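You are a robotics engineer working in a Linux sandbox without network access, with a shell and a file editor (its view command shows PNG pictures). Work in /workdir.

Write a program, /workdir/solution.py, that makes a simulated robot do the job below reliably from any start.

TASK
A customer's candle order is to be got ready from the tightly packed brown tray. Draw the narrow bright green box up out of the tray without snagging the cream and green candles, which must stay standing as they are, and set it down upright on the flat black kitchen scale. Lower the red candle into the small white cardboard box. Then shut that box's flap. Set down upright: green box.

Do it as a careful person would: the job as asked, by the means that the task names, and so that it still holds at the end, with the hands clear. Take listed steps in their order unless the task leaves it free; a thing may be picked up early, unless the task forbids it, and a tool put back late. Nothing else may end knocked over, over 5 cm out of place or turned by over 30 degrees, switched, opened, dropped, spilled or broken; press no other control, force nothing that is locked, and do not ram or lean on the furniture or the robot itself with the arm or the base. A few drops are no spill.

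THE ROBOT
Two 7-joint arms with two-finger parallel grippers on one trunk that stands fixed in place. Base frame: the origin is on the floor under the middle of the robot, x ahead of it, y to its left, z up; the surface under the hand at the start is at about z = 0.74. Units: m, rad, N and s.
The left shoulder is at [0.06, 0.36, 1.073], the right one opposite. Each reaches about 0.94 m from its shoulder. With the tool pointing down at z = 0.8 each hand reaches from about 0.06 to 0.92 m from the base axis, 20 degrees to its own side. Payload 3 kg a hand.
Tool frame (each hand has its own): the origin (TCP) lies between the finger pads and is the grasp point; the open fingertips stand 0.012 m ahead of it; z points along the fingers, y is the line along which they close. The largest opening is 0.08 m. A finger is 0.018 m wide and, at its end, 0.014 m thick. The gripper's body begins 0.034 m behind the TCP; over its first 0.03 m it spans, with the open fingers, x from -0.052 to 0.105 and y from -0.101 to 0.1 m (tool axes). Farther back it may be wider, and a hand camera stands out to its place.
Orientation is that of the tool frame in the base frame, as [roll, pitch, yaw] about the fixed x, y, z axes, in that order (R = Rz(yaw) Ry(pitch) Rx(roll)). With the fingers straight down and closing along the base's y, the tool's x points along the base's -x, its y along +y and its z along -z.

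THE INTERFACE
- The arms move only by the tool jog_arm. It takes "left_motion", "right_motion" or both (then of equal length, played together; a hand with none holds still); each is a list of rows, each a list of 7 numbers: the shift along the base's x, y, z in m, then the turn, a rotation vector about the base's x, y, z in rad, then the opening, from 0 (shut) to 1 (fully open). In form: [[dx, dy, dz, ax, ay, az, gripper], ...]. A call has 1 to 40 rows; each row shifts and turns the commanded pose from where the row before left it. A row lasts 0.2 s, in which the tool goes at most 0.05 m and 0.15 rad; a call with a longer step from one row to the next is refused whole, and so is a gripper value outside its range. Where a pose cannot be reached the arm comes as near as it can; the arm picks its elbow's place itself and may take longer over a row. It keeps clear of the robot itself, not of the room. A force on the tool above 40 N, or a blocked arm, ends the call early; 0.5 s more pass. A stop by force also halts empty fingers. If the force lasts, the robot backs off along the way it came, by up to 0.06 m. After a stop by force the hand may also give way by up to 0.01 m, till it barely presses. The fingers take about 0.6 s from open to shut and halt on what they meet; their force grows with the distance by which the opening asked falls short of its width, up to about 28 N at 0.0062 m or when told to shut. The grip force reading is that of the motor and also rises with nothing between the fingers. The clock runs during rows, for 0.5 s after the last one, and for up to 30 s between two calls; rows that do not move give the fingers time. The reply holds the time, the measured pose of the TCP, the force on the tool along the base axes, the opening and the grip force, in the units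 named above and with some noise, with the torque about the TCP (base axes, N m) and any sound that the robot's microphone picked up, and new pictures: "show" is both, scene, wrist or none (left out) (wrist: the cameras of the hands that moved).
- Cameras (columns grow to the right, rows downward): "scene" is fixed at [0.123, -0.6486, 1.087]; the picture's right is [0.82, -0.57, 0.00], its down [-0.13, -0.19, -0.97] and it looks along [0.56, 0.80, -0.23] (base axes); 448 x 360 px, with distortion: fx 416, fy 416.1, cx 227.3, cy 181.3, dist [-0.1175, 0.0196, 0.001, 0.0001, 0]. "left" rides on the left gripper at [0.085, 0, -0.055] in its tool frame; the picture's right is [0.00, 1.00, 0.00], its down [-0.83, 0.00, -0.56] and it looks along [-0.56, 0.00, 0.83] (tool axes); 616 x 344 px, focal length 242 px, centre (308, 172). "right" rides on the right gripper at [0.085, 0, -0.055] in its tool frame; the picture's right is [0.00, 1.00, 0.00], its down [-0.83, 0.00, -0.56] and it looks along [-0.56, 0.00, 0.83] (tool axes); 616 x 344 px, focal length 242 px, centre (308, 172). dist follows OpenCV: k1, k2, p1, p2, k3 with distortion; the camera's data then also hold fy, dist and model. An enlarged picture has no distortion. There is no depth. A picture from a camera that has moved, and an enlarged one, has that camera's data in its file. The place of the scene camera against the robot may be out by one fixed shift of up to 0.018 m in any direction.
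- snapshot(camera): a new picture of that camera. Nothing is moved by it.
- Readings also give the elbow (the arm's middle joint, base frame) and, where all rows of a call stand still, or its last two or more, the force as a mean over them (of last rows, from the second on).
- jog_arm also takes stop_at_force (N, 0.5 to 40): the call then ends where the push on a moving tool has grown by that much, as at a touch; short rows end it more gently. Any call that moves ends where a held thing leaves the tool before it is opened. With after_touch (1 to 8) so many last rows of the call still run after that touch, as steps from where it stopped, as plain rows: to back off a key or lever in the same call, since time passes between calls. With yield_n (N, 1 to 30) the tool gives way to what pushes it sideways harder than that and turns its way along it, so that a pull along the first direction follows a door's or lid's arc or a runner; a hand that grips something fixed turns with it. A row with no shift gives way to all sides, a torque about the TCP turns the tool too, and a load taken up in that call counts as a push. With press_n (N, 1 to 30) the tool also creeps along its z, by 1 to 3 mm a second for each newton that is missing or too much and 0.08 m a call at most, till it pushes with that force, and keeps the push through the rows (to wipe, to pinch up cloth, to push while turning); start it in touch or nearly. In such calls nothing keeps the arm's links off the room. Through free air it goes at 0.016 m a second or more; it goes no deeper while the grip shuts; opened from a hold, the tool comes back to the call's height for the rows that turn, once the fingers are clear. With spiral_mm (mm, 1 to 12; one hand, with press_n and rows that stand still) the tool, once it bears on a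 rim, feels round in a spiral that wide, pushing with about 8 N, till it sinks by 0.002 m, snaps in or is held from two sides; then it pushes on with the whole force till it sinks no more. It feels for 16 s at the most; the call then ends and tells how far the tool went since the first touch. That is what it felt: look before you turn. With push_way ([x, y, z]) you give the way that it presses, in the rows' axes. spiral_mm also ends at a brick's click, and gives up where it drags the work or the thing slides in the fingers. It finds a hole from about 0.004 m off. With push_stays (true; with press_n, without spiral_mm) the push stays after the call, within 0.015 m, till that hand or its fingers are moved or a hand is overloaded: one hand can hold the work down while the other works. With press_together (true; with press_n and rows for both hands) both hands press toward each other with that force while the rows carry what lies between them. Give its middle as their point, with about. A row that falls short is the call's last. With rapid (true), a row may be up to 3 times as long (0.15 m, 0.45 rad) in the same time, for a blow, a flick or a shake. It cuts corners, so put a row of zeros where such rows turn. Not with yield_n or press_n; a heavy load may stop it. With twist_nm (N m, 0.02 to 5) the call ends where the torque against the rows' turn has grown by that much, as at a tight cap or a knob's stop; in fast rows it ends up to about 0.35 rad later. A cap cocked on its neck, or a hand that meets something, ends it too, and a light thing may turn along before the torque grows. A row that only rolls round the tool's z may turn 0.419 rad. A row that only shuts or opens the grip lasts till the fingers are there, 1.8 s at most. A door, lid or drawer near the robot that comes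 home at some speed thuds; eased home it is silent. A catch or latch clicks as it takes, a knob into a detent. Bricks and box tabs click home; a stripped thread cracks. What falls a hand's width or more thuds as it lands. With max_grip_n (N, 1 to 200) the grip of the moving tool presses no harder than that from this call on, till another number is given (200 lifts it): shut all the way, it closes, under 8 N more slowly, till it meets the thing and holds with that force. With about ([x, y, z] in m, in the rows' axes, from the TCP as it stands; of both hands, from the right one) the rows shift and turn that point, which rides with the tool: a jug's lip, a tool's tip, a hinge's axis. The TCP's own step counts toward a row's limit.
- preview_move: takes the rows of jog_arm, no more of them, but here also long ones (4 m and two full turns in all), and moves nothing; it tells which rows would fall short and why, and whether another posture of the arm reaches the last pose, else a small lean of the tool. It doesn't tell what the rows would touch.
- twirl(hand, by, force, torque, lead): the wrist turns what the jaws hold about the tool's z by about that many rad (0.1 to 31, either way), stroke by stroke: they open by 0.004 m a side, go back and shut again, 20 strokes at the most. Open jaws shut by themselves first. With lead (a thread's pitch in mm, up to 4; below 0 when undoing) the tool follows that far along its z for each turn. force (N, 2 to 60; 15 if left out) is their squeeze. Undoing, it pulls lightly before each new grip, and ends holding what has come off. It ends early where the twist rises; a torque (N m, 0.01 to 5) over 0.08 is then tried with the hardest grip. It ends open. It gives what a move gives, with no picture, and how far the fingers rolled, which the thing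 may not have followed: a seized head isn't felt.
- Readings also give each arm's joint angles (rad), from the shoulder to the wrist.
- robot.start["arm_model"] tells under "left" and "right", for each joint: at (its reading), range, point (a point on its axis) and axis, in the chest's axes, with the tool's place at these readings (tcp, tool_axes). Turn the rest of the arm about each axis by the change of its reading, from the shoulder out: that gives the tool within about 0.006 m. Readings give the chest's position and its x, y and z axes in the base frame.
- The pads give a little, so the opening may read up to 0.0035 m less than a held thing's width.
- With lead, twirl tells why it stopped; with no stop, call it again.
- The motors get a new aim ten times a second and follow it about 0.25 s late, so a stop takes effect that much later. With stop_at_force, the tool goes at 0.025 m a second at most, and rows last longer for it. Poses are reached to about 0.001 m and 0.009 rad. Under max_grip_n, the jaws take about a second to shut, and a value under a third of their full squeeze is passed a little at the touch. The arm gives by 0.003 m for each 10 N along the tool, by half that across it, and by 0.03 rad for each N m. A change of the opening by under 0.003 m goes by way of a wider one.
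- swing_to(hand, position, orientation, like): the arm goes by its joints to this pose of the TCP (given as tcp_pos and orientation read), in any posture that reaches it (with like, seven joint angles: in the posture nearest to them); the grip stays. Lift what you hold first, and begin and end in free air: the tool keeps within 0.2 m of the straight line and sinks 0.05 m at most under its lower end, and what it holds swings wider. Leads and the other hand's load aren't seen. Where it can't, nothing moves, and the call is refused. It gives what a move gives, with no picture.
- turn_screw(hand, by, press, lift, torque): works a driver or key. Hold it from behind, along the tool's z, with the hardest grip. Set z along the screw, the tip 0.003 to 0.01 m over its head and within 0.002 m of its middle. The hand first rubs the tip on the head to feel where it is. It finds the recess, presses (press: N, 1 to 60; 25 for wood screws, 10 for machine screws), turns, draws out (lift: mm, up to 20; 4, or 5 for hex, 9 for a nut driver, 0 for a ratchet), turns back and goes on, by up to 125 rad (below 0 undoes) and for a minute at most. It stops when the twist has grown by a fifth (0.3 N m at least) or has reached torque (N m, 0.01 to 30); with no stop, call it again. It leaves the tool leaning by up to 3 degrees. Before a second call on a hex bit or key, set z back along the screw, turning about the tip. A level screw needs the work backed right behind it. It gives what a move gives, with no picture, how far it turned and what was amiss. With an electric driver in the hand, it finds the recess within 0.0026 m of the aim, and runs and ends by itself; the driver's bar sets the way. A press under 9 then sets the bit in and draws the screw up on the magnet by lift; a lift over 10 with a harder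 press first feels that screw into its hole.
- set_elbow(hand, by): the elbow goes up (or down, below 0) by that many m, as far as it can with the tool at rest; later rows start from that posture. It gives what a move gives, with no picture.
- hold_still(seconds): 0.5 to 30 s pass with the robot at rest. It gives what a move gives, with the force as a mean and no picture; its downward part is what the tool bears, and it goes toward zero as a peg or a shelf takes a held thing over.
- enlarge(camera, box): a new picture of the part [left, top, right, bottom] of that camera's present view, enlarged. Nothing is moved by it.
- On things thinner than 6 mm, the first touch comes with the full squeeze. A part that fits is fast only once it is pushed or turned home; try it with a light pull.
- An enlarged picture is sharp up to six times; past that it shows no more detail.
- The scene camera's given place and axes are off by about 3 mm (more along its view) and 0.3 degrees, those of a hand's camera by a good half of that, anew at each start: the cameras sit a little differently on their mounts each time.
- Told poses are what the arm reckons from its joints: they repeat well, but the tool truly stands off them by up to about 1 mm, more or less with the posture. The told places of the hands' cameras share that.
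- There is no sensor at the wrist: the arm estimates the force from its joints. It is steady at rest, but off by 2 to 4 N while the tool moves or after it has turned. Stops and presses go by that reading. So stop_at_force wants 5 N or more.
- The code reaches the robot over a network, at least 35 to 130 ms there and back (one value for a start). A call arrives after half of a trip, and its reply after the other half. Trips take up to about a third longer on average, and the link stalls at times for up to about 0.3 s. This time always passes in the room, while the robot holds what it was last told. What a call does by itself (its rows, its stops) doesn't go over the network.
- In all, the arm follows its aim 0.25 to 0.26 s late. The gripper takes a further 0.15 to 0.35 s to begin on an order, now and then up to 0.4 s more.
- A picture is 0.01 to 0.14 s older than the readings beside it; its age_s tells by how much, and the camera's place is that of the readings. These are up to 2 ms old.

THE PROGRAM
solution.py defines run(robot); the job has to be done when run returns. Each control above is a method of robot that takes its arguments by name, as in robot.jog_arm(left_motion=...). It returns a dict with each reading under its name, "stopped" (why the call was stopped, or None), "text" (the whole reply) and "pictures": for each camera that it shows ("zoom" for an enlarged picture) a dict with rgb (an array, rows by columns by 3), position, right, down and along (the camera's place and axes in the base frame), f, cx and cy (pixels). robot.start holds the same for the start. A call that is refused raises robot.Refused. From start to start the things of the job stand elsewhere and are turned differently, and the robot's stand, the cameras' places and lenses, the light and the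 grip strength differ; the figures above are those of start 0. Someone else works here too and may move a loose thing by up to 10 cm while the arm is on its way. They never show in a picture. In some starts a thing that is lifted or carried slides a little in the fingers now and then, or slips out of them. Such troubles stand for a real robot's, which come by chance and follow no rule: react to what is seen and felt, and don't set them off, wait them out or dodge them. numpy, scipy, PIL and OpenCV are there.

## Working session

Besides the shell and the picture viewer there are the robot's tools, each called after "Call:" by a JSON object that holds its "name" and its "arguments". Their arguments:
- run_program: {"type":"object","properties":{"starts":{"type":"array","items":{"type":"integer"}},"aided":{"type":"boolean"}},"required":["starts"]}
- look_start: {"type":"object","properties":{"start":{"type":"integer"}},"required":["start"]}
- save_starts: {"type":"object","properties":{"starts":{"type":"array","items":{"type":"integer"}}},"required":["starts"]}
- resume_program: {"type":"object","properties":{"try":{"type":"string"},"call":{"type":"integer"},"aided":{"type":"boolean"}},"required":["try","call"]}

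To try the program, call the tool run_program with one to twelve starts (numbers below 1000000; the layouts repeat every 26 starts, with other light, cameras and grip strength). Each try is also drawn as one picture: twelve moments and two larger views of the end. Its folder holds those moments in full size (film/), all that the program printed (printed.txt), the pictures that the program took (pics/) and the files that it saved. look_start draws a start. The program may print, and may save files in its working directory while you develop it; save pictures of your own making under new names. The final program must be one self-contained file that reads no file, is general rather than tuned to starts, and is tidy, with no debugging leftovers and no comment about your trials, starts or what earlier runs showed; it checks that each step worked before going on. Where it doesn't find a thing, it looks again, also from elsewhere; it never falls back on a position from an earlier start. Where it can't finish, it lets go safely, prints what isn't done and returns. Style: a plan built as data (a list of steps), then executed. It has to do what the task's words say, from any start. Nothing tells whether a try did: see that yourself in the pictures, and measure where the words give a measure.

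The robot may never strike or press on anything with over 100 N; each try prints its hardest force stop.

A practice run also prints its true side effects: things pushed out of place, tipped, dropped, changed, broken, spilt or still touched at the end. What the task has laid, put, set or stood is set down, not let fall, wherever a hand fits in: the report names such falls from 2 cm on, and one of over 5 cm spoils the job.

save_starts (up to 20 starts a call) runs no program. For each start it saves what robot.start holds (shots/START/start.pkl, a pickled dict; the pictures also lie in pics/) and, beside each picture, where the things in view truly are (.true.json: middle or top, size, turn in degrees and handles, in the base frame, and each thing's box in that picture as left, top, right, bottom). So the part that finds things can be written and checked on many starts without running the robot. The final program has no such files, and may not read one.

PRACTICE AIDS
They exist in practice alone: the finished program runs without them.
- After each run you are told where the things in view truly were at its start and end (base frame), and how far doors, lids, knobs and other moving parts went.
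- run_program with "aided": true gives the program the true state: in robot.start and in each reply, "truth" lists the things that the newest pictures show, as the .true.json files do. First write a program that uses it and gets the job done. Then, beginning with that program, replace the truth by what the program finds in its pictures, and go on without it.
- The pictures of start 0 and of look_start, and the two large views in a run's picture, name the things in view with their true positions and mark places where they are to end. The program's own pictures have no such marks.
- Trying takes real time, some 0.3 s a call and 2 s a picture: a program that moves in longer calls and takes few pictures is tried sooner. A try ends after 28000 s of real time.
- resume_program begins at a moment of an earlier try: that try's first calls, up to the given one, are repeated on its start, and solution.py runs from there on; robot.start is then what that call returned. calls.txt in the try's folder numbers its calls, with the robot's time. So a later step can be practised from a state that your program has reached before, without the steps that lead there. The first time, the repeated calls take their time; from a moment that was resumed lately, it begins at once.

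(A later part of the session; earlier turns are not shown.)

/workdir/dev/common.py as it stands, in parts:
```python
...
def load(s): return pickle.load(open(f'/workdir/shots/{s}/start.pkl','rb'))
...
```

```bash
cd /workdir; cat > dev/data.py <<'E'
import pickle, json, glob, os, numpy as np, cv2
def pics(run):
    """all pictures of a run with the record they belong to"""
    d=f'/workdir/runs/{run}'; rec=pickle.load(open(d+'/rec.pkl','rb'))
    files={}
    for f in sorted(glob.glob(d+'/pics/*.png')):
        files.setdefault(f.split('_')[-1][:-4],[]).append(f)
    out=[]; k={}
    for i,r in enumerate(rec):
        for c,p in (r.get('pictures') or {}).items():
            f=files[c][k.get(c,0)]; k[c]=k.get(c,0)+1
            q=dict(p); q['file']=f; q['call']=i; q['cam']=c; q['rec']=r; out.append(q)
    return out,rec
def get(p):
    q=dict(p); q['rgb']=cv2.imread(p['file'])[...,::-1].copy(); return q
def project(p,P):
    d=np.asarray(P)-p['position']; z=d@p['along']
    return np.stack([p['cx']+p['f']*(d@p['right'])/z-0.5,p['cy']+p['f']*(d@p['down'])/z-0.5],-1)
def rect(p,z,x0,x1,y0,y1,res):
    X,Y=np.meshgrid(np.arange(x0,x1,res),np.arange(y0,y1,res),indexing='ij')
    uv=project(p,np.stack([X,Y,np.full_like(X,z)],-1)).astype('f4')
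    return cv2.remap(p['rgb'],uv[...,0],uv[...,1],cv2.INTER_LINEAR)
def save(name,rgb): cv2.imwrite(f'/workdir/view/{name}.png',np.ascontiguousarray(rgb[...,::-1]))
E
python3 - <<'E'
import sys; sys.path.insert(0,'dev')
from data import *
P,rec=pics('006_start7')
print([(p['call'],p['cam']) for p in P])
sel=[get(p) for p in P if (p['call'],p['cam']) in ((21,'left'),(22,'left'),(20,'right'))]
rows=[]
for z in (0.785,0.79):
    r=[]
    for p in sel:
        o=rect(p,z,0.6,0.92,0.0,0.2,0.0005)
        for y in np.arange(0.10,0.165,0.01):
            k=int(round(y/0.0005)); cv2.line(o,(k,0),(k,40),(0,255,255),1);cv2.line(o,(k,300),(k,340),(0,255,255),1)
        r.append(o)
    rows.append(np.hstack(r))
save('m',rows[1])
E
```

```text
[(0, 'scene'), (0, 'right'), (0, 'left'), (3, 'left'), (4, 'scene'), (4, 'right'), (5, 'right'), (6, 'right'), (8, 'right'), (9, 'right'), (10, 'right'), (12, 'left'), (13, 'right'), (14, 'left'), (15, 'right'), (16, 'left'), (17, 'right'), (19, 'right'), (20, 'right'), (21, 'left'), (22, 'left'), (23, 'left'), (24, 'left'), (25, 'left'), (26, 'left'), (27, 'left'), (29, 'right'), (31, 'left'), (32, 'right'), (33, 'left'), (34, 'right'), (35, 'scene'), (35, 'left'), (36, 'left'), (37, 'left'), (39, 'left'), (40, 'left'), (41, 'left'), (50, 'scene'), (50, 'left'), (51, 'right')]
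```

View /workdir/view/m.png

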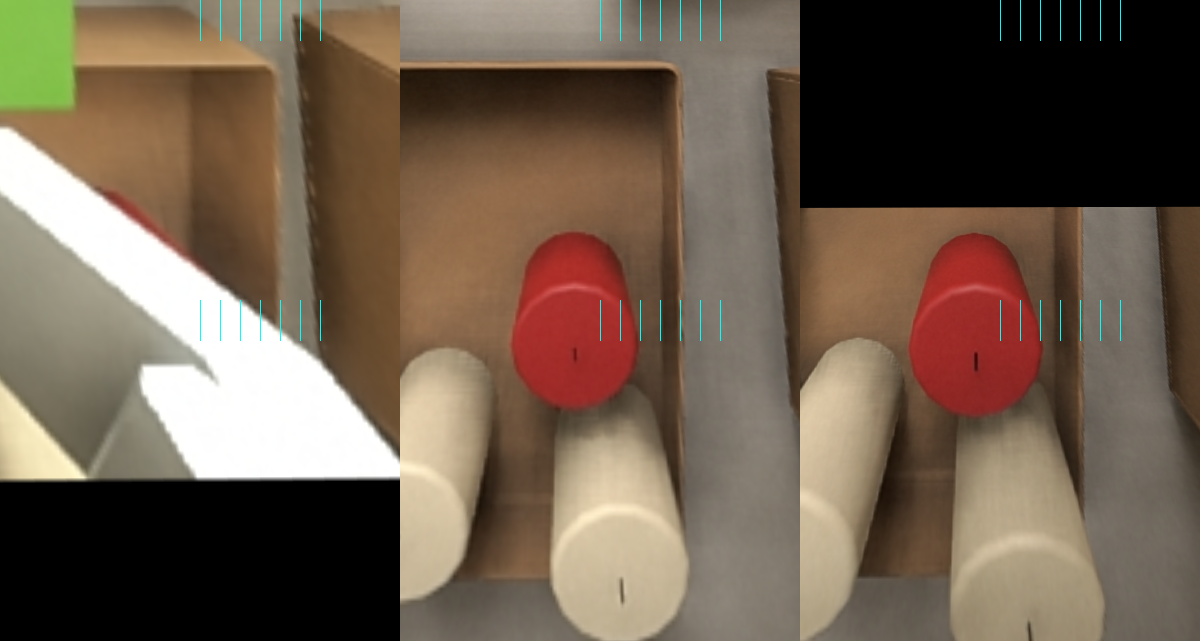

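```bash
cd /workdir; python3 - <<'E'
import sys; sys.path.insert(0,'dev')
from data import *
from scipy.spatial.transform import Rotation as Rot
for d in sorted(glob.glob('runs/006_*')):
    rec=pickle.load(open(d+'/rec.pkl','rb'))
    for h,name,rng in (('right','box of tea lights',range(8,18)),('left','red pillar candle',range(25,36))):
        out=[]
        for i in rng:
            r=rec[i]
            if h+'_tcp_pos' not in r or r[h+'_opening']<0.03: continue
            for t in r['truth']:
                if t['name']==name: out.append('%d/%d'%(round(1000*(t['centre'][2]-r[h+'_tcp_pos'][2])),t['tilt']))
        print(d[9:],h,rec[rng[0]][h+'_grip_force'],' '.join(out))
E
```

```text
start1 right 40.3 -55/0 -54/0 -55/0 -54/0 -54/0 -55/0 -54/0
start1 left 39.9 -25/0 -25/0 -25/0 -25/0 -25/0 -25/0 -25/1 -25/0
start10 right 44.6 -55/0 -54/0 -54/0 -54/0 -54/0 -55/0 -54/0
start10 left 45.1 -25/0 -25/1 -24/1 -24/1 -25/0 -24/1 -24/1 -25/1
start17 right 21.0 -55/0 -55/0 -55/1 -55/1 -55/0 -55/0 -55/0
start17 left 21.5 -24/0 -24/1
start18 right 41.9 -55/0 -54/0
start18 left 28.7 
start2 right 42.9 -54/0 -54/0 -54/0 -54/0 -54/0 -54/0 -54/0
start2 left 42.9 -23/0 -23/0
start23 right 31.1 -54/0 -55/0 -54/0 -55/0 -54/1 -55/0 -54/0
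start23 left 31.1 -24/0 -24/1 -24/1 -24/1 -24/0 -25/0 -25/1 -25/0
start4 right 26.0 -54/0 -53/0 -53/0 -53/0 -54/0 -54/0 -54/0
start4 left 25.9 -25/0 -25/1 -25/0 -24/0 -25/1 -25/0 -25/0 -25/0
start7 right 43.0 -54/0 -54/0 -53/0 -53/0 -53/0 -53/0 -53/0
start7 left 43.3 -26/0 -25/0 -25/0 -26/1 -26/0 -25/0 -25/0 -25/0
start8 right 38.2 -54/0 -54/0 -53/0 -53/0 -53/0 -53/0 -53/0
start8 left 38.1 -24/0 -23/1 -24/0 -24/0 -24/1 -24/0 -24/0 -24/0
start9 right 23.0 -55/0 -54/0 -55/0 -55/0 -55/0 -55/0 -54/0
start9 left 23.1 -26/0 -26/1 -25/0 -26/0 -25/0 -25/1 -25/0 -25/0
```

```bash
cd /workdir; python3 - <<'E'
import sys; sys.path.insert(0,'dev')
from data import *
from collections import defaultdict
S=defaultdict(list)
def samp(p,P):
    u,v=project(p,np.array(P))
    if not(3<u<612 and 3<v<228): return None
    px=np.median(p['rgb'][int(v)-1:int(v)+2,int(u)-1:int(u)+2].reshape(-1,3),0)
    return cv2.cvtColor((px/255).astype('f4')[None,None],cv2.COLOR_RGB2HSV)[0,0]
for d in sorted(glob.glob('runs/006_*')):
    P,rec=pics(d[5:]); t0={t['name']:t for t in rec[0]['truth']}
    g=np.array(t0['box of tea lights']['centre']); g[2]=0
    for p in P:
        if p['cam']=='scene': continue
        c=p['call']; p=get(p)
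        def add(n,off):
            h=samp(p,g+off)
            if h is not None:
                if n.startswith('red') and h[0]>180: h[0]-=360
                S[n].append(h)
        if c in(5,6): add('lime top',[0,0.0,0.909]); add('lime top',[0.01,0.04,0.909]); add('dgreen',[0.068,-0.095,0.854])
        if c in(4,): add('lime side',[-0.03,0.0,0.89]); add('scale',[-0.23,-0.1,0.758]);add('display',[-0.26,-0.195,0.758]); add('table',[-0.25,-0.3,0.74]); add('dgreen',[-0.068,-0.074,0.854])
        if c in(21,22): add('red top',[0,0.135,0.814]); add('cream',[-0.068,-0.005,0.834]); add('tray',[-0.01,0.05,0.744]); add('table',[0,0.21,0.74]); add('carton',[-0.03,0.3,0.744])
        if c==23: add('red side',[-0.029,0.13,0.77])
        if c==3: add('machine panel',[-0.115,0.45,0.9]); add('wfloor',[-0.265,0.205,0.743])
for n,v in S.items():
    v=np.array(v); print('%-14s'%n,len(v),'H',np.round(np.percentile(v[:,0],[0,10,50,90,100])),'S',np.round(np.percentile(v[:,1],[0,10,50,90,100]),2),'V',np.round(np.percentile(v[:,2],[0,50,100]),2))
ims=[]
for d in sorted(glob.glob('runs/006_*'))[:6]:
    P,rec=pics(d[5:]); t0={t['name']:t for t in rec[0]['truth']}; g=np.array(t0['box of tea lights']['centre'])
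    w=g+[-0.265,0.205,0]
    ims.append(np.vstack([rect(get(p),0.825,w[0]-0.075,w[0]+0.075,w[1]-0.1,w[1]+0.1,0.0007) for p in P if (p['call'],p['cam']) in((3,'left'),(31,'left'),(33,'left'),(39,'left'),(50,'left'))]))
save('m',np.hstack([cv2.resize(i,ims[0].shape[1::-1]) for i in ims]))
E
```

```text
wfloor         10 H [30. 32. 34. 45. 50.] S [0.12 0.15 0.2  0.24 0.25] V [0.17 0.21 0.22]
scale          10 H [17. 21. 25. 38. 45.] S [0.09 0.12 0.14 0.2  0.24] V [0.18 0.22 0.26]
display        10 H [40. 42. 62. 76. 90.] S [0.11 0.12 0.14 0.17 0.23] V [0.17 0.51 0.79]
table          28 H [29. 30. 34. 44. 47.] S [0.08 0.1  0.17 0.21 0.3 ] V [0.42 0.49 0.87]
lime top       20 H [82. 86. 90. 92. 93.] S [0.57 0.59 0.61 0.64 0.65] V [0.52 0.63 0.72]
dgreen         10 H [105. 110. 116. 119. 123.] S [0.43 0.43 0.44 0.46 0.46] V [0.31 0.39 0.44]
red top        20 H [1. 1. 2. 2. 3.] S [0.74 0.74 0.75 0.77 0.79] V [0.51 0.58 0.66]
cream          14 H [36. 37. 41. 46. 47.] S [0.18 0.18 0.23 0.26 0.28] V [0.73 0.81 1.  ]
tray           20 H [24. 26. 29. 32. 85.] S [0.34 0.42 0.49 0.66 0.83] V [0.14 0.5  0.6 ]
carton         15 H [25. 27. 28. 30. 33.] S [0.42 0.43 0.52 0.56 0.58] V [0.31 0.36 0.63]
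red side       10 H [2. 2. 3. 8. 9.] S [0.76 0.77 0.78 0.82 0.91] V [0.13 0.48 0.62]
```

View /workdir/view/m.png

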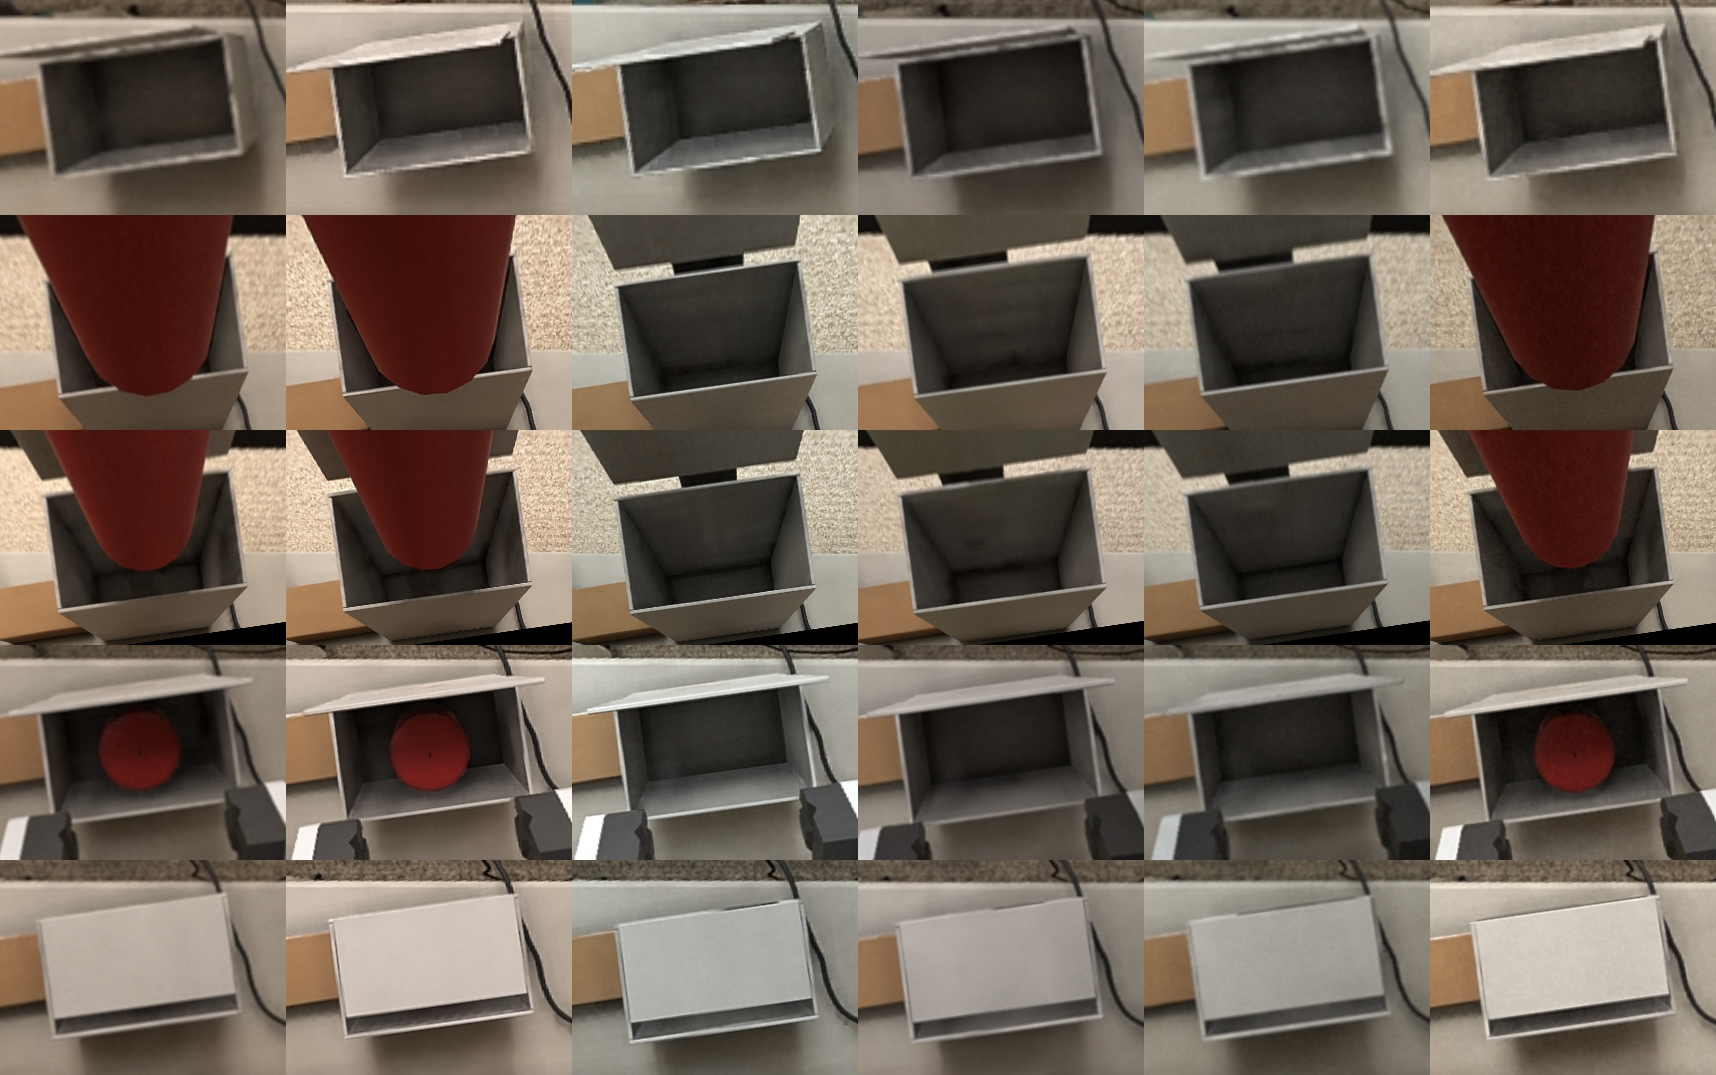

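```bash
mkdir -p /workdir/src; cd /workdir; cat > src/a_head.py <<'E'
"""Get a candle order ready: green box onto the scale, red candle into the white box, flap shut.

The job is the list PLAN at the end of this file. Each step finds its things in the pictures of
the hand cameras, acts, and checks the result; a step that is upset starts over with a new look.
"""
from collections import namedtuple
from itertools import product

import cv2
import numpy as np
from scipy.optimize import least_squares
from scipy.spatial.transform import Rotation

UP = np.array([0.0, 0.0, 1.0])

# The things of the job (m).
TABLE = 0.74
TRAY_FLOOR = TABLE + 0.004
TRAY_RIM = TABLE + 0.05
GREEN_BOX = np.array([0.16, 0.06, 0.165])
CANDLE_RADIUS = 0.03
RED_HEIGHT = 0.07
CREAM_TOP = TRAY_FLOOR + 0.09
GREEN_CANDLE_TOP = TRAY_FLOOR + 0.11
WICK = 0.01
SCALE = np.array([0.22, 0.17])
SCALE_TOP = TABLE + 0.018
BOX_OPENING = np.array([0.079, 0.129])
BOX_FLOOR = TABLE + 0.003
BOX_RIM = TABLE + 0.085
HINGE_BACK = 0.0425
HINGE_HEIGHT = TABLE + 0.09
FLAP_LENGTH = 0.071
FLAP_THICKNESS = 0.003

# Colours: ranges of hue (degrees), saturation and value.
LIME = ((68, 102), (0.42, 1.0), (0.06, 1.0))
RED = ((-14, 12), (0.55, 1.0), (0.07, 1.0))
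CREAM = ((25, 65), (0.08, 0.38), (0.4, 1.0))
DARK_GREEN = ((100, 165), (0.28, 1.0), (0.08, 1.0))
NEUTRAL = ((-180, 360), (0.0, 0.36), (0.0, 1.0))

Pose = namedtuple("Pose", "at axes")
Spot = namedtuple("Spot", "at yaw")


class Setback(Exception):
    """Something went otherwise than planned; the step may start over."""


# ---------------------------------------------------------------- geometry

def heading(yaw):
    return np.array([np.cos(yaw), np.sin(yaw), 0.0])


def turn(vector):
    return Rotation.from_rotvec(vector).as_matrix()


def wrapped(angle, period=2 * np.pi):
    return (angle + period / 2) % period - period / 2


def at_height(point, z):
    return np.array([point[0], point[1], z])


def apart(a, b):
    """Level distance between two points."""
    return float(np.hypot(a[0] - b[0], a[1] - b[1]))


def yaw_of(vector):
    return float(np.arctan2(vector[1], vector[0]))


def tool_axes(yaw, lean=0.0):
    """Fingers down with the hand's camera toward yaw; a lean above zero lowers the camera."""
    return turn(UP * yaw) @ np.diag([1.0, -1.0, -1.0]) @ turn([0.0, -lean, 0.0])


def cuboid(size, bevel=0.0012):
    corners = np.array(list(product((-1, 1), repeat=3)))
    return np.vstack([corners * (size / 2 - bevel * (1 - axis)) for axis in np.eye(3)])


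def cylinder(radius, height, bevel=0.0015):
    ring = np.array([heading(a) for a in np.linspace(0, 2 * np.pi, 32, endpoint=False)])
    return np.vstack([ring * (radius - inset) + side * UP * (height / 2 - bevel + inset)
                      for side in (-1, 1) for inset in (0.0, bevel)])


GREEN_SOLID = cuboid(GREEN_BOX)
RED_SOLID = cylinder(CANDLE_RADIUS, RED_HEIGHT)


E
cat > src/b_vision.py <<'E'
# ---------------------------------------------------------------- pictures

class View:
    """One picture of a hand camera, with the means to relate it to the room."""

    FINGER_ROW = 232

    def __init__(self, picture):
        rgb = cv2.GaussianBlur(picture["rgb"].astype(np.float32) / 255, (0, 0), 0.6)
        self.position = np.asarray(picture["position"], float)
        lens = np.array([[picture["f"], 0, picture["cx"] - 0.5],
                         [0, picture["f"], picture["cy"] - 0.5], [0, 0, 1]])
        self.camera = lens @ np.array([picture["right"], picture["down"], picture["along"]])
        self.hsv = cv2.cvtColor(rgb, cv2.COLOR_RGB2HSV)
        self.shade = np.log(rgb.mean(axis=2) + 0.04)
        self.height, self.width = self.shade.shape
        self.clear = np.zeros_like(self.shade)
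        self.clear[:self.FINGER_ROW] = 1

    def colour(self, ranges):
        (low, high), (pale, rich), (dark, bright) = ranges
        hue, saturation, value = self.hsv.transpose(2, 0, 1)
        return (((hue - low) % 360 <= high - low) & (saturation >= pale) & (saturation <= rich)
                & (value >= dark) & (value <= bright)).astype(np.uint8)

    def project(self, points):
        p = (np.asarray(points) - self.position) @ self.camera.T
        return p[..., :2] / np.maximum(p[..., 2:], 0.004)

    def meet(self, pixel, z):
        """Where the pixel's ray meets the level z, or None."""
        ray = np.linalg.solve(self.camera, [pixel[0], pixel[1], 1.0])
        span = (z - self.position[2]) / min(ray[2], -1e-6)
        return self.position + span * ray if 0 < span < 2 else None

    def sample(self, image, pixels):
        pixels = pixels.astype(np.float32)
        return cv2.remap(image, pixels[None, :, 0], pixels[None, :, 1], cv2.INTER_LINEAR)[0]

    def flatten(self, image, spot, cells, step):
        """The image as a map of the spot's level: rows run along its yaw, columns to the left."""
        ahead, left = heading(spot.yaw) * step, heading(spot.yaw + np.pi / 2) * step
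        corner = spot.at - ahead * cells[0] - left * cells[1] - self.position
        warp = self.camera @ np.column_stack([left, ahead, corner])
        return cv2.warpPerspective(image.astype(np.float32), warp, (2 * cells[1] + 1, 2 * cells[0] + 1),
                                   flags=cv2.INTER_LINEAR | cv2.WARP_INVERSE_MAP)


def softened(contrast, scale=0.15):
    return contrast / (np.abs(contrast) + scale)


# ---------------------------------------------------------------- coloured solids

def outline_of(view, solid, pose):
    pixels = view.project(pose.at + solid @ pose.axes.T).astype(np.float32)
    return cv2.convexHull(pixels)[:, 0].astype(float)


def beyond(outline, points):
    """How far each point lies outside a convex outline, in pixels; below zero inside it."""
    sides = np.roll(outline, -1, axis=0) - outline
    normals = sides[:, ::-1] * (1, -1) / (np.linalg.norm(sides, axis=1, keepdims=True) + 1e-9)
    return (points @ normals.T - (normals * outline).sum(axis=1)).max(axis=1)


def blobs(view, colour, least=80):
    """The larger patches of a colour as masks, largest first."""
    mask = cv2.morphologyEx(view.colour(colour), cv2.MORPH_OPEN, np.ones((3, 3), np.uint8))
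    _, labels, stats, _ = cv2.connectedComponentsWithStats(mask)
    areas = stats[1:, cv2.CC_STAT_AREA]
    return [(labels == 1 + k).astype(np.uint8) for k in np.argsort(-areas)[:4] if areas[k] >= least]


def fit_solid(view, mask, solid, pose_of, start, firmness=0.0):
    """Lay a solid's outline round a patch, of which other things may hide parts.

    pose_of makes a pose from the numbers that are fitted. Returns the pose and the share of its
    outline in view that the patch's edge bears out.
    """
    contours, _ = cv2.findContours(mask, cv2.RETR_EXTERNAL, cv2.CHAIN_APPROX_NONE)
    edge = np.vstack(contours)[:, 0].astype(float)
    limits = np.array([view.width - 2, view.height - 2])
    edge = edge[((edge > 1) & (edge < limits)).all(axis=1)]
    start = numbers = np.asarray(start, float)
    if len(edge) < 20:
        return pose_of(start), 0.0
    points = edge[::max(1, len(edge) // 200)]

    def misfit(values, leeway):
        gap = beyond(outline_of(view, solid, pose_of(values)), points) + 0.5
        gap = gap / np.where(gap > 0, (1 + (gap / leeway) ** 2) ** 0.25, np.sqrt(1 + (gap / leeway) ** 2))
        return np.concatenate([gap, firmness * (values - start)])

    def slope(values, leeway):
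        return np.column_stack([(misfit(values + d, leeway) - misfit(values - d, leeway)) / 2e-4
                                for d in 1e-4 * np.eye(len(values))])

    for leeway in (10.0, 1.5):
        numbers = least_squares(misfit, numbers, slope, args=(leeway,), x_scale=0.01, max_nfev=15).x
    pose = pose_of(numbers)
    outline = outline_of(view, solid, pose)
    drawn = np.zeros_like(mask)
    cv2.polylines(drawn, [np.round(np.clip(outline, -1e4, 1e4)).astype(np.int32)], True, 1)
    gap = beyond(outline, edge) + 0.5
    tolerance = max(1.8, np.sqrt(mask.sum()) / 70)
    borne_out = (np.abs(gap) < tolerance).sum() - (gap > 2 * tolerance).sum()
    return pose, float(borne_out / max(drawn.sum(), len(edge) / 2, 1))


def find_solid(view, colour, solid, stances, least):
    """The best fit of a resting solid. A stance is (height of its middle, axes, yaws to try)."""
    best, quality = None, least
    for mask in blobs(view, colour):
        middle = np.argwhere(mask).mean(axis=0)[::-1]
        for z, axes, yaws in stances:
            guess = view.meet(middle, z)
            if guess is None or not within_reach(guess):
                continue

            def pose_of(v, z=z, axes=axes):
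                return Pose(at_height(v, z), turn(UP * v[2] * 10) @ axes)

            for yaw in yaws:
                pose, fit = fit_solid(view, mask, solid, pose_of, [guess[0], guess[1], yaw / 10], 1.0)
                if fit > quality:
                    best, quality = pose, fit
    find_solid.quality = quality
    return best


def within_reach(point):
    return 0.2 < point[0] < 1.0 and abs(point[1]) < 0.6


def find_green_box(view, floors=(TRAY_FLOOR, SCALE_TOP)):
    yaws = np.radians([-90, -45, 0, 45])
    return find_solid(view, LIME, GREEN_SOLID, [(z + GREEN_BOX[2] / 2, np.eye(3), yaws) for z in floors], 0.4)


def find_red_candle(view):
    standing = (TRAY_FLOOR + RED_HEIGHT / 2, np.eye(3), [0.0])
    lying = (TRAY_FLOOR + CANDLE_RADIUS, turn([0, np.pi / 2, 0]), np.radians([-90, -45, 0, 45]))
    return (find_solid(view, RED, RED_SOLID, [standing], 0.7)
            or find_solid(view, RED, RED_SOLID, [standing, lying], 0.4))


def find_held(view, colour, solid, tool, expected):
    """Pose of a thing between the pads, where it can slide and swivel but not go sideways."""
    patches = blobs(view, colour, 2000)
    if not patches:
        return None

    def pose_of(v):
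        swivel = turn(tool.axes[:, 1] * v[2] * 20)
        shift = tool.axes @ [v[0], 0.0, v[1]]
        return Pose(tool.at + swivel @ (expected.at - tool.at) + shift, swivel @ expected.axes)

    pose, fit = fit_solid(view, patches[0], solid, pose_of, np.zeros(3), 300.0)
    find_held.quality = fit
    return pose if fit > 0.35 else None


def find_candles(view, around):
    """Tops of the cream and the green candles near a point."""
    step, cells, tops = 0.002, (110, 110), []
    radius = CANDLE_RADIUS / step
    rows, columns = np.mgrid[-18:19, -18:19]
    distance = np.hypot(rows, columns) + 1e-6
    disc = (distance < radius - 2) / (distance < radius - 2).sum()
    ring = np.exp(-(distance - radius + 0.3) ** 2)
    for colour, z in ((CREAM, CREAM_TOP), (DARK_GREEN, GREEN_CANDLE_TOP)):
        spot = Spot(at_height(around, z), 0.0)
        filled = cv2.filter2D(view.flatten(view.colour(colour), spot, cells, step), -1, disc)
        shade = view.flatten(view.shade, spot, cells, step)
        ahead, left = np.gradient(shade)
        strength = np.hypot(ahead, left) + 1e-6
        weight = softened(strength, 0.04) / strength ** 2
        rim = sum(cv2.filter2D(part * weight, -1, ring * facing / distance ** 2 / ring.sum()) for part, facing in (
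            (ahead ** 2 - left ** 2, rows ** 2 - columns ** 2), (2 * ahead * left, 2 * rows * columns)))
        score = rim * (filled > 0.8)
        while score.max() > 0.25:
            row, column = np.unravel_index(score.argmax(), score.shape)
            tops.append(spot.at + step * np.array([row - cells[0], column - cells[1], 0]))
            find_candles.q.append(score.max())
            cv2.circle(score, (int(column), int(row)), int(1.7 * radius), 0, -1)
    return tops
find_candles.q=[]


# ---------------------------------------------------------------- the scale and the white box

def side_contrasts(view, usable, spot, size, leeway, step):
    """For a rectangle tried all round the spot: by how much each side is darker within than without."""
    span = int(round(leeway / step))
    half = np.round(size / 2 / step).astype(int)
    gap = max(1, int(round(0.0012 / step)))
    cells = half + span + gap
    shade = view.flatten(view.shade, spot, cells, step)
    valid = view.flatten(usable, spot, cells, step) > 0.99
    sides = []
    for axis in (0, 1):
        rise = softened(np.roll(shade, -gap, axis) - np.roll(shade, gap, axis))
        rise *= np.roll(valid, -gap, axis) & np.roll(valid, gap, axis)
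        length = int(0.85 * half[1 - axis]) * 2 + 1
        rise = cv2.blur(rise, (length, 1) if axis == 0 else (1, length))
        for sign in (-1, 1):
            row, column = cells + sign * half * (np.arange(2) == axis)
            sides.append(sign * rise[row - span:row + span + 1, column - span:column + span + 1])
    return np.array(sides)


def best_rectangle(view, usable, at, yaws, size, leeway, step, weights):
    best, quality = None, -1.0
    for yaw in yaws:
        sides = side_contrasts(view, usable, Spot(at, yaw), size, leeway, step)
        score = np.tensordot(weights, np.sqrt(np.maximum(sides, 0) + 0.01), 1) / sum(weights)
        if score.max() > quality:
            row, column = np.array(np.unravel_index(score.argmax(), score.shape)) - len(score) // 2
            middle = at + step * (row * heading(yaw) + column * heading(yaw + np.pi / 2))
            best, quality = Spot(middle, yaw), float(score.max())
    return best, quality


def find_rectangle(view, usable, size, z, near, weights=(1, 1, 1, 1)):
    """A dark rectangle at the level z: anywhere on the table, or about where it was."""
    if near is None:
        at, yaws, leeway = np.array([0.6, 0.0, z]), np.radians(np.arange(-90, 90, 2.5)), 0.5
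    else:
        at, yaws, leeway = at_height(near.at, z), near.yaw + np.radians(np.arange(-40, 41, 2)), 0.13
    spot, _ = best_rectangle(view, usable, at, yaws, size, leeway, 0.002, weights)
    yaws = spot.yaw + np.radians(np.arange(-2.4, 2.5, 0.4))
    return best_rectangle(view, usable, spot.at, yaws, size, 0.004, 0.0005, weights)


def unhidden(view):
    """The part of the picture that neither the fingers nor a carried thing cover."""
    carried = cv2.dilate(view.colour(LIME) | view.colour(RED), np.ones((5, 5), np.uint8))
    return view.clear * (1 - carried)


def find_scale(view, near=None):
    spot, quality = find_rectangle(view, unhidden(view), SCALE, SCALE_TOP, near)
    find_scale.quality = quality
    return spot if quality > 0.6 else None


def flap_contrast(view, box, angle):
    """How well the picture bears out the free edges of a flap that stands at this angle."""
    across = heading(box.yaw + np.pi / 2) * BOX_OPENING[1] / 2
    hinge = hinge_of(box)
    lip = hinge + FLAP_LENGTH * (heading(box.yaw) * np.cos(angle) + UP * np.sin(angle))
    shares, usable, found = np.linspace(0.08, 0.92, 24)[:, None], unhidden(view), []
    for a, b in ((lip - across, lip + across), (hinge - across, lip - across), (hinge + across, lip + across)):
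        pixels = view.project(a + shares * (b - a))
        along = (pixels[-1] - pixels[0]) / (np.linalg.norm(pixels[-1] - pixels[0]) + 1e-9)
        normal = along[::-1] * (1, -1)
        profile = np.array([view.sample(view.shade, pixels + k * normal) for k in range(-3, 4)])
        rise = softened(profile[2:] - profile[:-2], 0.08) * view.sample(usable, pixels)
        found.append(np.abs(rise).mean(axis=1).max())
    return (2 * found[0] + found[1] + found[2]) / 4


def hinge_of(box):
    return at_height(box.at - heading(box.yaw) * HINGE_BACK, HINGE_HEIGHT)


def flap_angle(view, box):
    """The flap's angle (zero is shut) and how clearly it shows."""
    angles = np.radians(np.arange(0, 151, 2))
    contrasts = [flap_contrast(view, box, angle) for angle in angles]
    return angles[np.argmax(contrasts)], max(contrasts)


def find_white_box(view, near=None):
    """The middle of the open box's rim; its yaw points from the hinge across the opening."""
    usable = unhidden(view) * view.colour(NEUTRAL)
    weights = (1, 1, 1, 1) if near is None else (0.3, 1.5, 1, 1)
    spot, quality = find_rectangle(view, usable, BOX_OPENING, BOX_RIM, near, weights)
    find_white_box.quality = quality
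    if quality < 0.58:
        return None
    if near is None:
        spot = max(spot, Spot(spot.at, spot.yaw + np.pi), key=lambda box: flap_angle(view, box)[1])
    return spot


E
cat > dev/tv.py <<'E'
import sys,time; sys.path.insert(0,'/workdir/dev')
from data import *
exec(open('/workdir/src/a_head.py').read()+open('/workdir/src/b_vision.py').read())
def tr(rec,i,name):
    for r in rec[i::-1]:
        for t in r.get('truth') or []:
            if t['name']==name: return t
def mm(d): return np.round(np.array(d)*1000,1).tolist()
E
cat > dev/t1.py <<'E'
exec(open('/workdir/dev/tv.py').read())
from collections import defaultdict
S=defaultdict(list)
for d in sorted(glob.glob('/workdir/runs/006_*')):
    run=d.split('/')[-1]; P,rec=pics(run)
    for p in P:
        c,cam=p['call'],p['cam']
        if cam=='scene': continue
        v=View(get(p)); t0=time.time()
        if cam=='right' and c in(0,4,5,6,19,20):
            t=tr(rec,c,'box of tea lights'); g=find_green_box(v)
            S['green',c].append([*mm(g.at-t['centre']),np.degrees(wrapped(yaw_of(g.axes[:,0])-np.radians(t['yaw']),np.pi)),find_solid.quality,time.time()-t0] if g else [np.nan]*6)
        if cam=='left' and c in(3,14,21,22,23):
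            t=tr(rec,c,'red pillar candle'); g=find_red_candle(v)
            S['red',c].append([*mm(g.at-t['centre']),g.axes[2,2],find_solid.quality,time.time()-t0] if g else [np.nan]*6)
        if (cam,c) in(('right',8),('right',10),('right',15),('left',25),('left',27),('left',31),('left',33)) and rec[c][cam+'_opening']>0.03:
            name='box of tea lights' if cam=='right' else 'red pillar candle'; t=tr(rec,c,name)
            tool=Pose(np.array(rec[c][cam+'_tcp_pos']),Rotation.from_euler('xyz',rec[c][cam+'_orientation']).as_matrix())
            ex=Pose(tool.at-UP*(0.05 if cam=='right' else 0.02)+tool.axes[:,0]*0.003,turn(tool.axes[:,1]*0.05)@turn(UP*yaw_of(tool.axes[:,0])))
            g=find_held(v,LIME if cam=='right' else RED,GREEN_SOLID if cam=='right' else RED_SOLID,tool,ex)
            S['held',cam,c].append([*mm(g.at-t['centre']),np.degrees(np.arccos(g.axes[2,2])),find_held.quality,time.time()-t0] if g else [np.nan]*6)
for k,v in S.items():
    v=np.array(v); print(k,len(v),'none',np.isnan(v[:,0]).sum(),'mean',np.round(np.nanmean(v,0),2),'maxabs',np.round(np.nanmax(np.abs(v[:,:4]),0),1),'minq',np.round(np.nanmin(v[:,4]),2))
E
python3 dev/t1.py
```

```text
('green', 0) 10 none 0 mean [-1.47 -1.81  0.5   0.12  0.61  0.2 ] maxabs [4.5 4.3 0.5 2.4] minq 0.45
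('red', 3) 10 none 0 mean [-0.06 -1.58  0.    1.    0.8   0.06] maxabs [4.3 5.6 0.  1. ] minq 0.48
('green', 4) 10 none 1 mean [-0.63 -0.86  0.5   0.84  0.65  0.22] maxabs [3.7 3.8 0.5 1.8] minq 0.48
('green', 5) 10 none 9 mean [ -0.4  -15.5    0.5    0.09   0.4    0.24] maxabs [ 0.4 15.5  0.5  0.1] minq 0.4
('green', 6) 10 none 0 mean [ 1.34 -7.53  1.9   0.32  0.48  0.33] maxabs [ 8.  38.7 14.5  1. ] minq 0.41
('held', 'right', 8) 10 none 3 mean [ 0.06 -0.49 -0.93  0.37  0.55  0.03] maxabs [0.7 1.4 2.4 0.6] minq 0.44
('held', 'right', 10) 9 none 0 mean [ 0.33 -0.07 -0.81  0.26  0.67  0.03] maxabs [0.9 1.6 4.6 0.6] minq 0.45
('red', 14) 10 none 0 mean [ 0.25 -1.28 -0.5   0.9   0.78  0.06] maxabs [5.4 6.2 5.  1. ] minq 0.47
('held', 'right', 15) 9 none 1 mean [0.1  0.26 0.85 0.45 0.6  0.03] maxabs [1.  2.4 5.9 0.9] minq 0.36
('green', 19) 10 none 1 mean [ 0.91  0.37  0.5  -0.08  0.76  0.44] maxabs [1.9 1.7 0.5 0.5] minq 0.58
('green', 20) 10 none 0 mean [ 3.85 -0.65  1.9  -1.88  0.71  0.2 ] maxabs [50.3  3.7 14.5 27.1] minq 0.47
('red', 21) 10 none 0 mean [ 0.39 -0.36  0.    1.    0.96  0.02] maxabs [2.  2.2 0.  1. ] minq 0.92
('red', 22) 10 none 0 mean [0.09 0.01 0.   1.   0.82 0.07] maxabs [3.1 2.3 0.  1. ] minq 0.55
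('red', 23) 10 none 0 mean [-0.22  0.02  0.    1.    0.71  0.09] maxabs [3.1 2.  0.  1. ] minq 0.42
('held', 'left', 25) 9 none 1 mean [-0.11  0.3  -2.66  3.04  0.71  0.03] maxabs [2.8 1.1 4.5 4.7] minq 0.46
('held', 'left', 27) 7 none 0 mean [-0.97  0.29 -1.89  2.72  0.63  0.03] maxabs [3.8 1.5 4.1 4.4] minq 0.4
('held', 'left', 31) 7 none 2 mean [-0.12  0.12 -2.68  1.64  0.5   0.03] maxabs [3.6 0.7 7.1 3.8] minq 0.42
('held', 'left', 33) 7 none 1 mean [ 0.67  0.22 -2.8   1.09  0.49  0.03] maxabs [3.9 0.8 8.3 2.5] minq 0.39
```

```bash
cd /workdir && ls -la . src dev && cat src/a_head.py
```

```text
.:
total 48
drwxr-xr-x  9 agent agent 4096 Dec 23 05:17 .
drwxr-xr-x 22 root  root  4096 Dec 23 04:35 ..
drwxr-xr-x  2 agent agent 4096 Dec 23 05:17 dev
drwxr-xr-x  2 agent agent 4096 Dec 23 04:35 pics
drwxr-xr-x 16 agent agent 4096 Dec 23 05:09 runs
drwxr-xr-x 28 agent agent 4096 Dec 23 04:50 shots
-rw-r--r--  1 agent agent 9005 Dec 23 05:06 solution.py
drwxr-xr-x  2 agent agent 4096 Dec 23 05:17 src
drwxr-xr-x  3 agent agent 4096 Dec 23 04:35 start0
drwxr-xr-x  2 agent agent 4096 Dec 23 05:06 view

dev:
total 52
drwxr-xr-x 2 agent agent 4096 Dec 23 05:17 .
drwxr-xr-x 9 agent agent 4096 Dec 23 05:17 ..
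-rw-r--r-- 1 agent agent  572 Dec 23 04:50 common.py
-rw-r--r-- 1 agent agent 1173 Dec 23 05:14 data.py
-rw-r--r-- 1 agent agent 1147 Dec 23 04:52 exp1.py
-rw-r--r-- 1 agent agent 2005 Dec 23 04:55 exp2.py
-rw-r--r-- 1 agent agent 6967 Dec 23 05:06 exp3.py
-rw-r--r-- 1 agent agent 2026 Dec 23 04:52 lib0.py
-rw-r--r-- 1 agent agent  801 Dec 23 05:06 mont.py
-rw-r--r-- 1 agent agent  613 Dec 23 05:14 show.py
-rw-r--r-- 1 agent agent 1811 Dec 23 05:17 t1.py
-rw-r--r-- 1 agent agent  335 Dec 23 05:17 tv.py

src:
total 28
drwxr-xr-x 2 agent agent  4096 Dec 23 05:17 .
drwxr-xr-x 9 agent agent  4096 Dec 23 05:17 ..
-rw-r--r-- 1 agent agent  2813 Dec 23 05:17 a_head.py
-rw-r--r-- 1 agent agent 13300 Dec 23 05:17 b_vision.py
"""Get a candle order ready: green box onto the scale, red candle into the white box, flap shut.

The job is the list PLAN at the end of this file. Each step finds its things in the pictures of
the hand cameras, acts, and checks the result; a step that is upset starts over with a new look.
"""
from collections import namedtuple
from itertools import product

import cv2
import numpy as np
from scipy.optimize import least_squares
from scipy.spatial.transform import Rotation

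UP = np.array([0.0, 0.0, 1.0])

# The things of the job (m).
TABLE = 0.74
TRAY_FLOOR = TABLE + 0.004
TRAY_RIM = TABLE + 0.05
GREEN_BOX = np.array([0.16, 0.06, 0.165])
CANDLE_RADIUS = 0.03
RED_HEIGHT = 0.07
CREAM_TOP = TRAY_FLOOR + 0.09
GREEN_CANDLE_TOP = TRAY_FLOOR + 0.11
WICK = 0.01
SCALE = np.array([0.22, 0.17])
SCALE_TOP = TABLE + 0.018
BOX_OPENING = np.array([0.079, 0.129])
BOX_FLOOR = TABLE + 0.003
BOX_RIM = TABLE + 0.085
HINGE_BACK = 0.0425
HINGE_HEIGHT = TABLE + 0.09
FLAP_LENGTH = 0.071
FLAP_THICKNESS = 0.003

# Colours: ranges of hue (degrees), saturation and value.
LIME = ((68, 102), (0.42, 1.0), (0.06, 1.0))
RED = ((-14, 12), (0.55, 1.0), (0.07, 1.0))
CREAM = ((25, 65), (0.08, 0.38), (0.4, 1.0))
DARK_GREEN = ((100, 165), (0.28, 1.0), (0.08, 1.0))
NEUTRAL = ((-180, 360), (0.0, 0.36), (0.0, 1.0))

Pose = namedtuple("Pose", "at axes")
Spot = namedtuple("Spot", "at yaw")


class Setback(Exception):
    """Something went otherwise than planned; the step may start over."""


# ---------------------------------------------------------------- geometry

def heading(yaw):
    return np.array([np.cos(yaw), np.sin(yaw), 0.0])


def turn(vector):
    return Rotation.from_rotvec(vector).as_matrix()


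def wrapped(angle, period=2 * np.pi):
    return (angle + period / 2) % period - period / 2


def at_height(point, z):
    return np.array([point[0], point[1], z])


def apart(a, b):
    """Level distance between two points."""
    return float(np.hypot(a[0] - b[0], a[1] - b[1]))


def yaw_of(vector):
    return float(np.arctan2(vector[1], vector[0]))


def tool_axes(yaw, lean=0.0):
    """Fingers down with the hand's camera toward yaw; a lean above zero lowers the camera."""
    return turn(UP * yaw) @ np.diag([1.0, -1.0, -1.0]) @ turn([0.0, -lean, 0.0])


def cuboid(size, bevel=0.0012):
    corners = np.array(list(product((-1, 1), repeat=3)))
    return np.vstack([corners * (size / 2 - bevel * (1 - axis)) for axis in np.eye(3)])


def cylinder(radius, height, bevel=0.0015):
    ring = np.array([heading(a) for a in np.linspace(0, 2 * np.pi, 32, endpoint=False)])
    return np.vstack([ring * (radius - inset) + side * UP * (height / 2 - bevel + inset)
                      for side in (-1, 1) for inset in (0.0, bevel)])


GREEN_SOLID = cuboid(GREEN_BOX)
RED_SOLID = cylinder(CANDLE_RADIUS, RED_HEIGHT)
```

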